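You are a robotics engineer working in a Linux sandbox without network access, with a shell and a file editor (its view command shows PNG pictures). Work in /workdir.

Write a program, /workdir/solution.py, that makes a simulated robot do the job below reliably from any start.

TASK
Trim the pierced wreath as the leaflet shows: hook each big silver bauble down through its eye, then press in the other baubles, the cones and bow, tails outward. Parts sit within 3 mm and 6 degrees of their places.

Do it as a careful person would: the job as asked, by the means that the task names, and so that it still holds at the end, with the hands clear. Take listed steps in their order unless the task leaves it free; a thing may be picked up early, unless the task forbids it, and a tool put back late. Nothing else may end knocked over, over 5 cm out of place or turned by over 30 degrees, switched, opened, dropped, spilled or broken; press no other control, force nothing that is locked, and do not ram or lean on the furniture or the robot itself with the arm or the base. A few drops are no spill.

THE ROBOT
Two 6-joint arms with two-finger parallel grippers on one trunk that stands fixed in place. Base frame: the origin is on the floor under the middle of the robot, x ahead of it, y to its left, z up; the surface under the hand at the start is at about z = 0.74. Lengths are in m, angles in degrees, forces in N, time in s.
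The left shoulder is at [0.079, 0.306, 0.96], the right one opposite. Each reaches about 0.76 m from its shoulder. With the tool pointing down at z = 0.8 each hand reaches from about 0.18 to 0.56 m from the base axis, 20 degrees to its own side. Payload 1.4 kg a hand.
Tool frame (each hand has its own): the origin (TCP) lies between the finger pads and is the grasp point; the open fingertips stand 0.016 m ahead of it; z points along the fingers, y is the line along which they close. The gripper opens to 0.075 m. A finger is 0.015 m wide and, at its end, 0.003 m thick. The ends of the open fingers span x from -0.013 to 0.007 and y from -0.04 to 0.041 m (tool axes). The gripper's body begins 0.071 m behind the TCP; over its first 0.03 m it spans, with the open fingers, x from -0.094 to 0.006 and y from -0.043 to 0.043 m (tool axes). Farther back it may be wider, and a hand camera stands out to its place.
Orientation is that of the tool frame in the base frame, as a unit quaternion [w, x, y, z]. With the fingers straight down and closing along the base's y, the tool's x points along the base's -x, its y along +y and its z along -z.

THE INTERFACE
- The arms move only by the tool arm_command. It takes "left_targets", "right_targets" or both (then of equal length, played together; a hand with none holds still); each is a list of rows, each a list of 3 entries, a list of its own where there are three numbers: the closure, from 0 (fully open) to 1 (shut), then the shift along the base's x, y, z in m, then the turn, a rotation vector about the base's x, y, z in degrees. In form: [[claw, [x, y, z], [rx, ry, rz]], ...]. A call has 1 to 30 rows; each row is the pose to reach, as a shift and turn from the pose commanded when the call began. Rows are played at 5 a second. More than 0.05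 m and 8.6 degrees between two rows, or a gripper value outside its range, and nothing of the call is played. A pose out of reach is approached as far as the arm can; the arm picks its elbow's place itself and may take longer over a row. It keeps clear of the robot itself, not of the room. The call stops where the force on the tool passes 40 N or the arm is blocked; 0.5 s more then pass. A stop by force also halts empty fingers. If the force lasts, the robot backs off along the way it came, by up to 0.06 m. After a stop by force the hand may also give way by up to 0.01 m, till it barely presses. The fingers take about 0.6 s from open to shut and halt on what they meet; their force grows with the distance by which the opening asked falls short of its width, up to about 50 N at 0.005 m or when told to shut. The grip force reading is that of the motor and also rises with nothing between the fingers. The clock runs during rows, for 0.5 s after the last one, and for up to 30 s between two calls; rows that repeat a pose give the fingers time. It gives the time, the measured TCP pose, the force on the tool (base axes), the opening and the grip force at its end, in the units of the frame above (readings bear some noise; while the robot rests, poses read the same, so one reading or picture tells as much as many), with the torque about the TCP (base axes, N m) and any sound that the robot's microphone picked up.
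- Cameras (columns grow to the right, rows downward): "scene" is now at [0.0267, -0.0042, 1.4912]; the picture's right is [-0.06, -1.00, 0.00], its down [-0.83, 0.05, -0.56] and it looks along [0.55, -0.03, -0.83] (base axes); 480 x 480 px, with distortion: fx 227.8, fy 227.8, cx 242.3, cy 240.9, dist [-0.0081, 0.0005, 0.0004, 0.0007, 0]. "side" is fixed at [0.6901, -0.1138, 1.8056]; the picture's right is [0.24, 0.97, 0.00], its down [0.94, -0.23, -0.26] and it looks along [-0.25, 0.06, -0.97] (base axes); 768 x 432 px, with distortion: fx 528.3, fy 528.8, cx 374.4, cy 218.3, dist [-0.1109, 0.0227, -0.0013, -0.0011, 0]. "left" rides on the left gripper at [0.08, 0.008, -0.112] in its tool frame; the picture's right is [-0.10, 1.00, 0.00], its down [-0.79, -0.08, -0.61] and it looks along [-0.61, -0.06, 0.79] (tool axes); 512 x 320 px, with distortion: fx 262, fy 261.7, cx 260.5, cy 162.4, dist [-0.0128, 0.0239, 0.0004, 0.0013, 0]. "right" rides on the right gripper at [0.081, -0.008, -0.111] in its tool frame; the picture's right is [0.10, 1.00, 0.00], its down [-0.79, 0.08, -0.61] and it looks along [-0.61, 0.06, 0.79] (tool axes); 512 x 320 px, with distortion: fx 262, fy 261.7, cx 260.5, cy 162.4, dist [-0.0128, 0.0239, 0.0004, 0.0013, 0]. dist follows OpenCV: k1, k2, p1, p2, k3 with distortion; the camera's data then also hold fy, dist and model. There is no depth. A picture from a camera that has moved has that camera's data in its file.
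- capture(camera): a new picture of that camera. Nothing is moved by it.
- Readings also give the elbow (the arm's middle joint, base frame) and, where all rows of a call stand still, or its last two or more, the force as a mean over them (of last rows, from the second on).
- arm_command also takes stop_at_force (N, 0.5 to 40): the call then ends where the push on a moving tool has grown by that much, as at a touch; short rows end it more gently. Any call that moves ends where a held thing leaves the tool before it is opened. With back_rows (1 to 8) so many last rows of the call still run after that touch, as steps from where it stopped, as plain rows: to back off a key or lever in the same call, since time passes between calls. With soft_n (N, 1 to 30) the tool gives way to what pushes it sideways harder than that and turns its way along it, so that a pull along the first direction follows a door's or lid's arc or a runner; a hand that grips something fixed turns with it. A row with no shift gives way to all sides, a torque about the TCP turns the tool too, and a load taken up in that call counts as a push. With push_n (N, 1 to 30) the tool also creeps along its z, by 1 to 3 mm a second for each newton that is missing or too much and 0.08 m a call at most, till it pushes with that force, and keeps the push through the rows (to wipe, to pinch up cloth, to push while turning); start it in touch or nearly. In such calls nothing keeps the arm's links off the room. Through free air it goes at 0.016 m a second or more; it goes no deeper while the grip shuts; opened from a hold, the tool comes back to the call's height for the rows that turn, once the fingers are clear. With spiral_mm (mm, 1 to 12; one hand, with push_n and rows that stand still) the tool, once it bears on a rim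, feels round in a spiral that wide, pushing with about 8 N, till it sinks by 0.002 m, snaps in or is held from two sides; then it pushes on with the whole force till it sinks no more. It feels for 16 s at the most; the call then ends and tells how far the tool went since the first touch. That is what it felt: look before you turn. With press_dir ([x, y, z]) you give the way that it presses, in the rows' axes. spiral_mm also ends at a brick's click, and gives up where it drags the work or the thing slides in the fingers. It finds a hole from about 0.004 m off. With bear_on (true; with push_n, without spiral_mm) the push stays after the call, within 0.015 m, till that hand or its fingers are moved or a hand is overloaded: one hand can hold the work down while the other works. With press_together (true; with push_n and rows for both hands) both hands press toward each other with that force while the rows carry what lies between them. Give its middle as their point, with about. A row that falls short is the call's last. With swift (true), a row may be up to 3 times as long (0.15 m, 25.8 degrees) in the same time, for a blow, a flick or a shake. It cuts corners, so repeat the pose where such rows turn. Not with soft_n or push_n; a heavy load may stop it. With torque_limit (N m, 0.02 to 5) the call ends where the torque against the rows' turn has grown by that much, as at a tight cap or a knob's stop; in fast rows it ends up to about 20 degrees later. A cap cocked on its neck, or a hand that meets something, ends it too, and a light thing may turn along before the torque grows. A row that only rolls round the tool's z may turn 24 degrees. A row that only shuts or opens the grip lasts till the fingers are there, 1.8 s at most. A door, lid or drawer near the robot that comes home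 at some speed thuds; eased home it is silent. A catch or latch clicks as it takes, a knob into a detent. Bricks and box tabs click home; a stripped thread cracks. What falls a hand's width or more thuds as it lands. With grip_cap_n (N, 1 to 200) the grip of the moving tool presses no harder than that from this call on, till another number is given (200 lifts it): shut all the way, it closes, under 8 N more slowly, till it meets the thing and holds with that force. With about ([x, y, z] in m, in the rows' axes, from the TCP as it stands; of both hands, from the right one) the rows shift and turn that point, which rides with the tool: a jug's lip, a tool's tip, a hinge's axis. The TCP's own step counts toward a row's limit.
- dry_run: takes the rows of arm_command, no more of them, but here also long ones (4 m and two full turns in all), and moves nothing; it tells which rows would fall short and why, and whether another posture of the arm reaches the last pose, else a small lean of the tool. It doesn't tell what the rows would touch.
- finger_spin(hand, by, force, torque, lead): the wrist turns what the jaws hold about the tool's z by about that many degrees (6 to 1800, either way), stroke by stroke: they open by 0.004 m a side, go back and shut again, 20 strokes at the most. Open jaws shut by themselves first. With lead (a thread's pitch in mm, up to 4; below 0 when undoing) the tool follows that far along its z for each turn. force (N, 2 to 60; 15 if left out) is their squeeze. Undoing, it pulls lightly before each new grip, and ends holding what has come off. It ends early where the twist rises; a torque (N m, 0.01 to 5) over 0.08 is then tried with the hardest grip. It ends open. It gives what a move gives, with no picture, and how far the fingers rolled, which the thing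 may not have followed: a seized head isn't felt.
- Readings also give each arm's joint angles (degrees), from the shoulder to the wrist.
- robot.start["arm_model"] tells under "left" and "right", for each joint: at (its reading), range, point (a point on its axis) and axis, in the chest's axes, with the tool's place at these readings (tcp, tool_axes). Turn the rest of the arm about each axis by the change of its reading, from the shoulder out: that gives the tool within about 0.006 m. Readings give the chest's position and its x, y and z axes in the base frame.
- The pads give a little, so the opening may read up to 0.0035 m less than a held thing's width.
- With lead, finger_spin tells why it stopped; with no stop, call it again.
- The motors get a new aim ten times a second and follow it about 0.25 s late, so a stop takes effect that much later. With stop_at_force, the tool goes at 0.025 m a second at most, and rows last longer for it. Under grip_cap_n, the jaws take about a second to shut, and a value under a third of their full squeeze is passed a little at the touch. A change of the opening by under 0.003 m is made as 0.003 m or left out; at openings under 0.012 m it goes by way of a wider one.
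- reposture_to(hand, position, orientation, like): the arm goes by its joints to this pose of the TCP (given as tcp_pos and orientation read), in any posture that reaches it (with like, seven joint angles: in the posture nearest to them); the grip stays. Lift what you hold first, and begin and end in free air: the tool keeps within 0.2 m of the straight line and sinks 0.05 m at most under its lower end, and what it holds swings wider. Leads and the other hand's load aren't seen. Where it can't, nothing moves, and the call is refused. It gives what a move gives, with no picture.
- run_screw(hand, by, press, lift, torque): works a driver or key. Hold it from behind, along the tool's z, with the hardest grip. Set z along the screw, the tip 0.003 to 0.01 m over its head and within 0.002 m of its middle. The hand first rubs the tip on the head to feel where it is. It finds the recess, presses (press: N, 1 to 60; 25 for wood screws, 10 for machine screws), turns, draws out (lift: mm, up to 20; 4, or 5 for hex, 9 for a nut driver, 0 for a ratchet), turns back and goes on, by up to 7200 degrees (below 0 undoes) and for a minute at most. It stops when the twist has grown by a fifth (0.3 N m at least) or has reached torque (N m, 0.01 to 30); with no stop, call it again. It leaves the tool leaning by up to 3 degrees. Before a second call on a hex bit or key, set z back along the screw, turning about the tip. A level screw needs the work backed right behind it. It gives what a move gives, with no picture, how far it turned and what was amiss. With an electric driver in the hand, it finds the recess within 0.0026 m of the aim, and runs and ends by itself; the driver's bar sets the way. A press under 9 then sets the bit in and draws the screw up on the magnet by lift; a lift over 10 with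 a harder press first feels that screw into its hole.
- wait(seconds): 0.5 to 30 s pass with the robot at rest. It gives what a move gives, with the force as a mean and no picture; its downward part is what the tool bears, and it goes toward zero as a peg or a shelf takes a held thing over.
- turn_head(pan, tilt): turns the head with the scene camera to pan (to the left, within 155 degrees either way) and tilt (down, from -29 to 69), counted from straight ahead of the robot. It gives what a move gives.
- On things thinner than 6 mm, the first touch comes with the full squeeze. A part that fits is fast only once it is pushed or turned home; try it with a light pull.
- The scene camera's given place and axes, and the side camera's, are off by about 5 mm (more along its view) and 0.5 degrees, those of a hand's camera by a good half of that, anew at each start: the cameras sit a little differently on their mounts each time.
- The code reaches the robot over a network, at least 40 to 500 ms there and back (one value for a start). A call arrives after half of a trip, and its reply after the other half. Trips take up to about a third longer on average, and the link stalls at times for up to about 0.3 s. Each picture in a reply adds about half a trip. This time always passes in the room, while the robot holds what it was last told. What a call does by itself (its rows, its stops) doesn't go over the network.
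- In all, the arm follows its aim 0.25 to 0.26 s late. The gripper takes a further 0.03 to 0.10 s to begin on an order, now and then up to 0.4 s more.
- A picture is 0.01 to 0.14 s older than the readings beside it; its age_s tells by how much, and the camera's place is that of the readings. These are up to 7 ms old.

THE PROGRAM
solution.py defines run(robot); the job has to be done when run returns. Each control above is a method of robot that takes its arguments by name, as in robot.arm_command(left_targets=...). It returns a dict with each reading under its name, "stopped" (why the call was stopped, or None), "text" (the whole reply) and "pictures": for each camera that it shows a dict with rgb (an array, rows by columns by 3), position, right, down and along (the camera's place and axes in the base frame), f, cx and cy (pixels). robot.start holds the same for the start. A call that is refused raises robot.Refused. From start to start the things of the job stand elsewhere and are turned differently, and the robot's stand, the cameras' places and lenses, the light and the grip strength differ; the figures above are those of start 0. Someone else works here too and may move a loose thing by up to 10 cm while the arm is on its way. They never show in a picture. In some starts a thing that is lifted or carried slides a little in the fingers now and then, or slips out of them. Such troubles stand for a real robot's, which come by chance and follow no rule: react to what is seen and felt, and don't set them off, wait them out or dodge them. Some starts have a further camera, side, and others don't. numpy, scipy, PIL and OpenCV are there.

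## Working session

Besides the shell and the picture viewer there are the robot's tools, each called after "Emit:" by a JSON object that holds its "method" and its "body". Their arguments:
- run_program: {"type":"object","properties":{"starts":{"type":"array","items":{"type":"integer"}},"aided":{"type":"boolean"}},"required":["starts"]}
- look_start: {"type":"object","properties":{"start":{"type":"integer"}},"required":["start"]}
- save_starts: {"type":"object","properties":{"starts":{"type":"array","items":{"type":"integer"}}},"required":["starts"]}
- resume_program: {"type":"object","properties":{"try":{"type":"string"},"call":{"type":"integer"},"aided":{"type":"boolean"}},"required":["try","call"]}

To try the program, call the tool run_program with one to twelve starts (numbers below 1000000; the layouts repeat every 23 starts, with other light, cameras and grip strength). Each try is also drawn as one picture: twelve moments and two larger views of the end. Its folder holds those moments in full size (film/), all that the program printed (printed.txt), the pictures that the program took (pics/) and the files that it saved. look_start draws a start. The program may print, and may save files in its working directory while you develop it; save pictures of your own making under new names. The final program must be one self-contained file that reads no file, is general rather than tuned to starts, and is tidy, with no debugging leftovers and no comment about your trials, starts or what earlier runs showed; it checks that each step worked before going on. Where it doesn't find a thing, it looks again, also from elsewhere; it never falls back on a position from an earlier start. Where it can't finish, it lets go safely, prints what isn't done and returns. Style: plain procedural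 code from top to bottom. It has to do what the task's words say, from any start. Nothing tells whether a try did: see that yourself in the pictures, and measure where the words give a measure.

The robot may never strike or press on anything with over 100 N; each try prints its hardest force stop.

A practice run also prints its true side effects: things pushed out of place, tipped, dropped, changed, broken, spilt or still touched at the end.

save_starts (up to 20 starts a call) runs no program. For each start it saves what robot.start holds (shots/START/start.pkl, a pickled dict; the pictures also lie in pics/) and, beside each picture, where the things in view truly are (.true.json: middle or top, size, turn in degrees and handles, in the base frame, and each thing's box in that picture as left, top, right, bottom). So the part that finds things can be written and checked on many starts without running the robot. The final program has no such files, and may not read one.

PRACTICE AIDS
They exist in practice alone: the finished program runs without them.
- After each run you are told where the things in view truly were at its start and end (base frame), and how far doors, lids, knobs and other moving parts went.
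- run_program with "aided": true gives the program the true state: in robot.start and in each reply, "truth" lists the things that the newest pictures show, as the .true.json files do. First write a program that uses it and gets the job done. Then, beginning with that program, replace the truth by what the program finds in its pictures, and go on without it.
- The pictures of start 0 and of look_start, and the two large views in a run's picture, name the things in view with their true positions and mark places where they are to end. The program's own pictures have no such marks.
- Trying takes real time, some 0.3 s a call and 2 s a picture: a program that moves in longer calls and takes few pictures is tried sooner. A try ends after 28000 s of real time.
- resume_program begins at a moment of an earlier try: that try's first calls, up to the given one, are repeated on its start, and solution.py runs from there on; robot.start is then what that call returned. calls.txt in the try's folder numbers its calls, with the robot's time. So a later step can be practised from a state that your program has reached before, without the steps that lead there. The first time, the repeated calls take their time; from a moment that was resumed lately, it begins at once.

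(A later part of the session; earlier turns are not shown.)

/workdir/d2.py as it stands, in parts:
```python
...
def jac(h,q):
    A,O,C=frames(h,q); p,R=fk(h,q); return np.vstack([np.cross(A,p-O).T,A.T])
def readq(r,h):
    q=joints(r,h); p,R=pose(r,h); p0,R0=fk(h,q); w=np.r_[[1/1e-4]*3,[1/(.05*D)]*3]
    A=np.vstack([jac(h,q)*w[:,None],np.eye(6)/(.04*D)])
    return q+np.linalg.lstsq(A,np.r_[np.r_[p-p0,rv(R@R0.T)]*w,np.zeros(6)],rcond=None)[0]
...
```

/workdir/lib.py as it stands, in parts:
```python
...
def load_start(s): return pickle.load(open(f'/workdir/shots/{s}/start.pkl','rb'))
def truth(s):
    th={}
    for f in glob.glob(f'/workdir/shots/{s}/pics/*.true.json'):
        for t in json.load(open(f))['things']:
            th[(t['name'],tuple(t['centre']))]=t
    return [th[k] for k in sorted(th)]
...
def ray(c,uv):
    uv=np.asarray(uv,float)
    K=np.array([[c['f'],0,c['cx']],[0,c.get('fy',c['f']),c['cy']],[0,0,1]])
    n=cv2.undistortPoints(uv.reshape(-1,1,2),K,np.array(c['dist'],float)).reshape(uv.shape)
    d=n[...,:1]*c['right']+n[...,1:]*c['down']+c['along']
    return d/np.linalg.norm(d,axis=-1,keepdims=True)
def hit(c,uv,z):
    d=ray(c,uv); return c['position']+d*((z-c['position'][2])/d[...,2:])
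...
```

View /workdir/v/a.png

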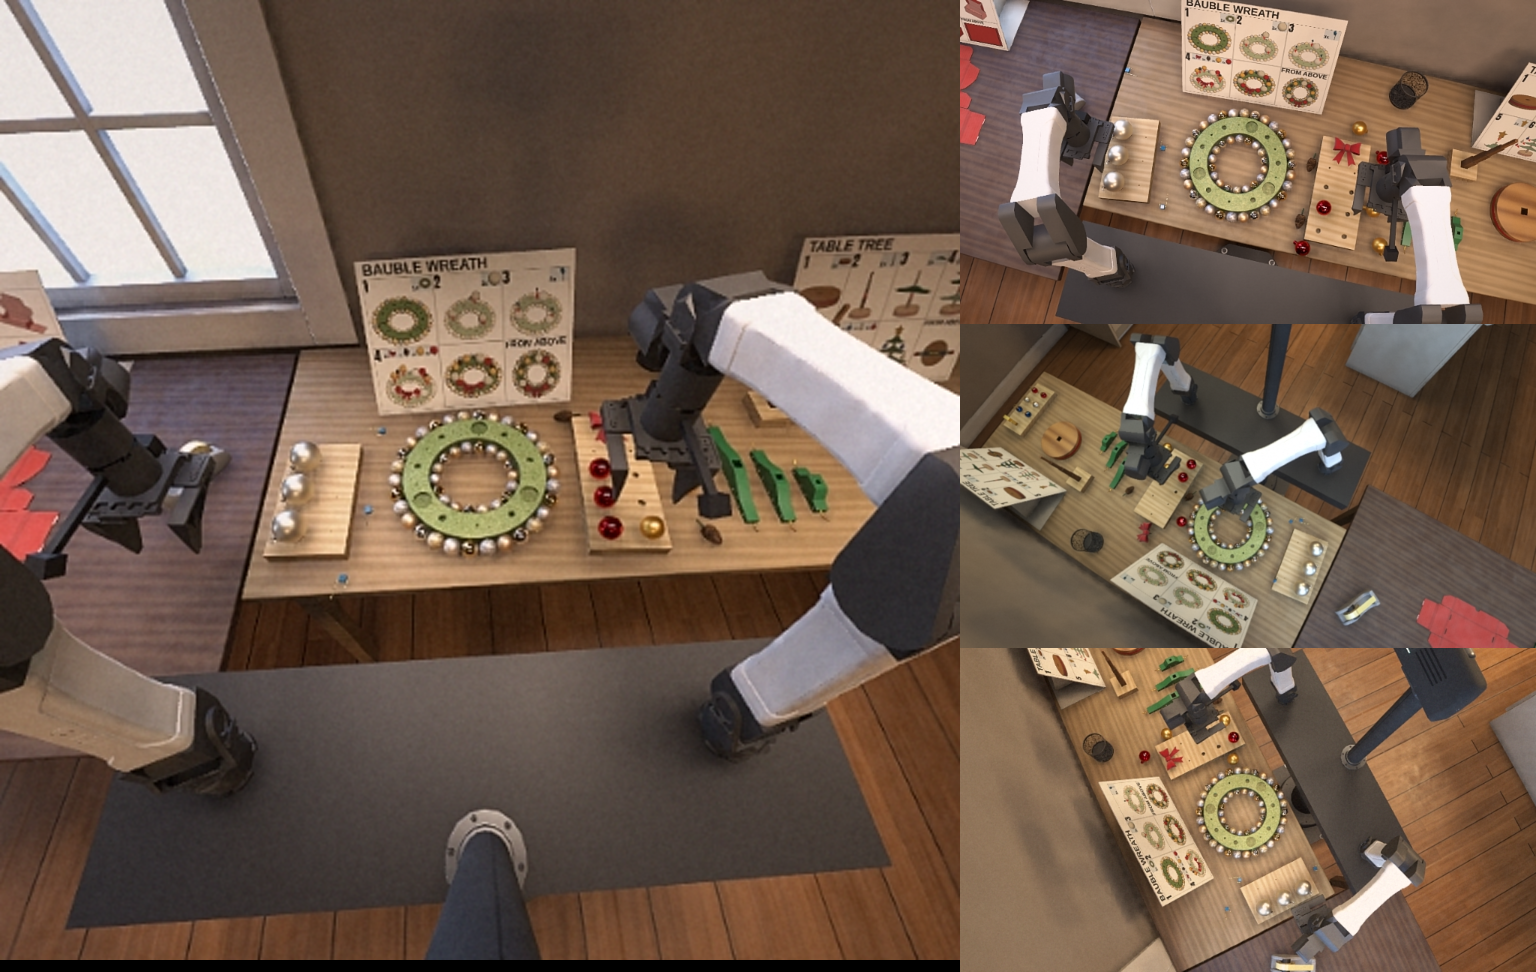

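```bash
cd /workdir; python3 -c "
from lib import *
st=load_start(0); c=st['pictures']['side']; s=st['pictures']['scene']
for z in(.85,.87,.893,.9):
    print(z,hit(s,np.array([[68,927],[890,863],[400,660],[770,640.]])/2,z)[:,:2].round(3).tolist(),hit(c,np.array([[158,130],[561,46]]),z)[:,:2].round(3).tolist())
b=hit(s,np.array([[379,415],[571,401.]])/2,.74); print(b)
for uv,p in zip(np.array([[354,262],[576,247.]])/2,b):
    d=ray(s,uv); n=np.cross(b[1]-b[0],[0,0,1]); e=b[1]-b[0]; t=((p-s['position'])@e)/(d@e); print(s['position']+d*t)
import glob
for k in range(23):
    T=truth(k); w=np.array([t for t in T if 'pierced' in t['name']][0]['centre'])
    big=[t for t in T if 'big' in t['name']]
    print(k,w[:2],'big',(np.mean([t['centre'] for t in big],0)-w)[:2].round(3),big[0]['yaw'],'far L %.2f R %.2f'%(max(np.hypot(t['centre'][0]-.06,t['centre'][1]-.3) for t in T if 'hook' in t['name']),max(np.hypot(t['centre'][0]-.06,t['centre'][1]+.3) for t in T if 'pierced' not in t['name'] and 'hook' not in t['name'] and 'big' not in t['name'])),'minx %.2f'%min(t['centre'][0] for t in T), 'ymin %.2f ymax %.2f xmax %.2f'%(min(t['centre'][1] for t in T)-w[1],max(t['centre'][1] for t in T)-w[1],max(t['centre'][0] for t in T)-w[0]),len(T))
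"
```

```text
0.85 [[-0.072, 0.433], [-0.07, -0.442], [0.174, 0.101], [0.171, -0.406]] [[0.165, -0.431], [0.173, 0.417]]
0.87 [[-0.069, 0.419], [-0.067, -0.428], [0.169, 0.098], [0.166, -0.393]] [[0.176, -0.424], [0.184, 0.406]]
0.893 [[-0.066, 0.404], [-0.064, -0.412], [0.164, 0.094], [0.161, -0.379]] [[0.188, -0.417], [0.196, 0.393]]
0.9 [[-0.065, 0.399], [-0.063, -0.408], [0.162, 0.093], [0.159, -0.375]] [[0.192, -0.414], [0.2, 0.389]]
[[ 0.71809725  0.189104    0.74      ]
 [ 0.73551586 -0.23962194  0.74      ]]
[0.8598866  0.19486473 1.00989714]
[ 0.89320024 -0.23321542  1.00638141]
0 [ 0.517 -0.013] big [-0.034  0.331] -151.0 far L 0.60 R 0.61 minx 0.31 ymin -0.41 ymax 0.33 xmax 0.15 16
1 [0.467 0.087] big [-0.027  0.312] -148.0 far L 0.56 R 0.62 minx 0.26 ymin -0.40 ymax 0.31 xmax 0.21 16
2 [ 0.417 -0.063] big [-0.013  0.308] -149.0 far L 0.34 R 0.54 minx 0.21 ymin -0.44 ymax 0.31 xmax 0.19 16
3 [0.53  0.004] big [-0.059  0.306] -149.0 far L 0.60 R 0.68 minx 0.32 ymin -0.49 ymax 0.31 xmax 0.20 16
4 [0.417 0.037] big [-0.039  0.337] -151.0 far L 0.29 R 0.59 minx 0.21 ymin -0.40 ymax 0.34 xmax 0.23 16
5 [ 0.467 -0.063] big [-0.046  0.323] -149.0 far L 0.46 R 0.61 minx 0.27 ymin -0.43 ymax 0.40 xmax 0.19 16
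6 [0.5   0.079] big [-0.049  0.346] -150.0 far L 0.72 R 0.68 minx 0.32 ymin -0.41 ymax 0.35 xmax 0.27 16
7 [ 0.467 -0.063] big [-0.044  0.346] -151.0 far L 0.55 R 0.60 minx 0.27 ymin -0.42 ymax 0.35 xmax 0.19 16
8 [0.517 0.037] big [-0.046  0.323] -149.0 far L 0.62 R 0.63 minx 0.33 ymin -0.43 ymax 0.32 xmax 0.17 16
9 [0.417 0.087] big [-0.063  0.337] -141.0 far L 0.60 R 0.54 minx 0.23 ymin -0.43 ymax 0.38 xmax 0.22 16
10 [ 0.417 -0.063] big [-0.046  0.323] -149.0 far L 0.51 R 0.55 minx 0.25 ymin -0.42 ymax 0.39 xmax 0.19 16
11 [0.514 0.002] big [-0.055  0.326] -147.0 far L 0.68 R 0.70 minx 0.35 ymin -0.43 ymax 0.33 xmax 0.24 16
12 [0.417 0.037] big [-0.046  0.323] -149.0 far L 0.50 R 0.64 minx 0.23 ymin -0.45 ymax 0.32 xmax 0.28 16
13 [ 0.367 -0.063] big [-0.046  0.323] -149.0 far L 0.51 R 0.49 minx 0.18 ymin -0.45 ymax 0.32 xmax 0.20 16
14 [0.508 0.155] big [-0.026  0.327] -153.0 far L 0.60 R 0.57 minx 0.33 ymin -0.45 ymax 0.33 xmax 0.14 16
15 [0.417 0.087] big [-0.049  0.348] -151.0 far L 0.49 R 0.59 minx 0.24 ymin -0.46 ymax 0.35 xmax 0.18 16
16 [ 0.373 -0.015] big [0.003 0.34 ] -149.0 far L 0.52 R 0.55 minx 0.21 ymin -0.42 ymax 0.34 xmax 0.23 16
17 [0.411 0.006] big [-0.04   0.304] -149.0 far L 0.50 R 0.60 minx 0.23 ymin -0.44 ymax 0.38 xmax 0.24 16
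18 [0.42  0.087] big [-0.015  0.351] -149.0 far L 0.54 R 0.57 minx 0.25 ymin -0.45 ymax 0.35 xmax 0.20 16
19 [0.517 0.087] big [-0.046  0.323] -149.0 far L 0.57 R 0.67 minx 0.33 ymin -0.47 ymax 0.34 xmax 0.22 16
20 [0.417 0.087] big [-0.006  0.333] -143.0 far L 0.44 R 0.55 minx 0.26 ymin -0.43 ymax 0.34 xmax 0.18 16
21 [ 0.517 -0.063] big [-0.046  0.323] -149.0 far L 0.58 R 0.66 minx 0.34 ymin -0.44 ymax 0.32 xmax 0.18 16
22 [0.456 0.05 ] big [-0.035  0.31 ] -149.0 far L 0.56 R 0.62 minx 0.28 ymin -0.44 ymax 0.39 xmax 0.22 16
```

```bash
cd /workdir; python3 - <<'EOF'
from d2 import *
log=pickle.load(open('runs/011_start17/log.pkl','rb'))
h='right';E=[];T=[]
for l in log:
    r=l[2]; q=readq(r,h); E.append((l[1][h]-q)/D); T.append(-jac(h,q).T@np.r_[r[h+'_wrist_force'],r[h+'_ft_torque']]/[80,80,80,10,10,10]/D)
E=np.array(E);T=np.array(T)
for j in range(6):
    A=np.c_[E[:,j],np.ones(len(E))]; x=np.linalg.lstsq(A,T[:,j],rcond=None)[0]; print(j,x,np.std(T[:,j]-A@x),np.std(E[:,j]),np.std(T[:,j]-E[:,j]))
print(np.c_[E,T][:10])
print(log[5][2].keys())
EOF
cat runs/011_start17/calls.txt | head -5; ls runs/011_start17/film
```

```text
0 [1.27 0.04] 0.24707020793169854 0.2614788219783296 0.2571051946232662
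1 [-0.13 -0.06] 0.47287977088853955 1.1526599364619878 1.382409508980814
2 [ 1.47 -0.18] 0.5284868795754234 0.7814165075921655 0.642028638738706
3 [-6.84 -3.05] 4.467708032259651 0.8231854213903309 7.846457675595472
4 [-0.45 -0.05] 0.9517435243994044 0.6953090694679656 1.387535390976737
5 [ 0.45 -0.03] 0.48504595764951086 0.6196289203073699 0.5912513329294014
[[ -0.05   1.1    0.75  -1.31  -0.65  -0.38   0.22   0.86   0.63   0.61   0.99  -0.54]
 [ -0.     1.13   0.57  -0.88  -0.88   0.7    0.04   1.03   0.91   1.85   0.2    0.15]
 [  0.05  -1.38   0.85  -0.94  -0.84   0.58  -0.15   0.     0.89   5.79  -1.15   0.2 ]
 [ -0.02  -1.21   0.48  -0.65   0.67   0.5   -0.19   0.68   1.85   9.56  -0.54   0.27]
 [ -0.03  -1.22   0.49  -0.81   0.67   0.65  -0.19   0.15   1.14   6.81  -0.61   0.31]
 [ -0.04  -1.23   0.49  -0.97   0.67   0.81  -0.15  -0.29   0.51   4.12  -0.58   0.43]
 [ -0.    -1.19   0.46  -0.93  -0.51   0.54   0.23  -0.06   0.67   4.24   0.16   0.09]
 [ -0.16   0.97   0.57  -0.94   0.49  -0.96   0.2    0.5    0.1   -1.58   1.55  -0.87]
 [ -0.29   1.28  -1.11   0.78   0.84  -0.66  -0.32  -0.68  -1.82  -9.91  -0.27  -0.24]
 [ -0.35   1.27  -1.05   0.77   0.77  -0.62  -0.58  -0.49  -1.98 -11.99  -1.1   -0.22]]
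dict_keys(['stopped', 'text', 'clock', 'left_tcp_pos', 'left_orientation', 'left_wrist_force', 'left_mean force', 'left_ft_torque', 'left_finger_gap', 'left_grasp_force', 'left_joint angles', 'left_elbow', 'right_tcp_pos', 'right_orientation', 'right_wrist_force', 'right_mean force', 'right_ft_torque', 'right_finger_gap', 'right_grasp_force', 'right_joint angles', 'right_elbow', "right joints allow a turn about the tool's z of", 'chest position', 'chest axes', 'head pan, tilt'])
1 3.4 s arm_command
2 4.5 s arm_command
3 5.7 s arm_command
4 6.8 s arm_command
5 8.0 s arm_command
00_0s.png
01_11s.png
02_26s.png
03_38s.png
04_49s.png
05_61s.png
06_72s.png
07_84s.png
08_96s.png
09_108s.png
10_125s.png
11_133s.png
```

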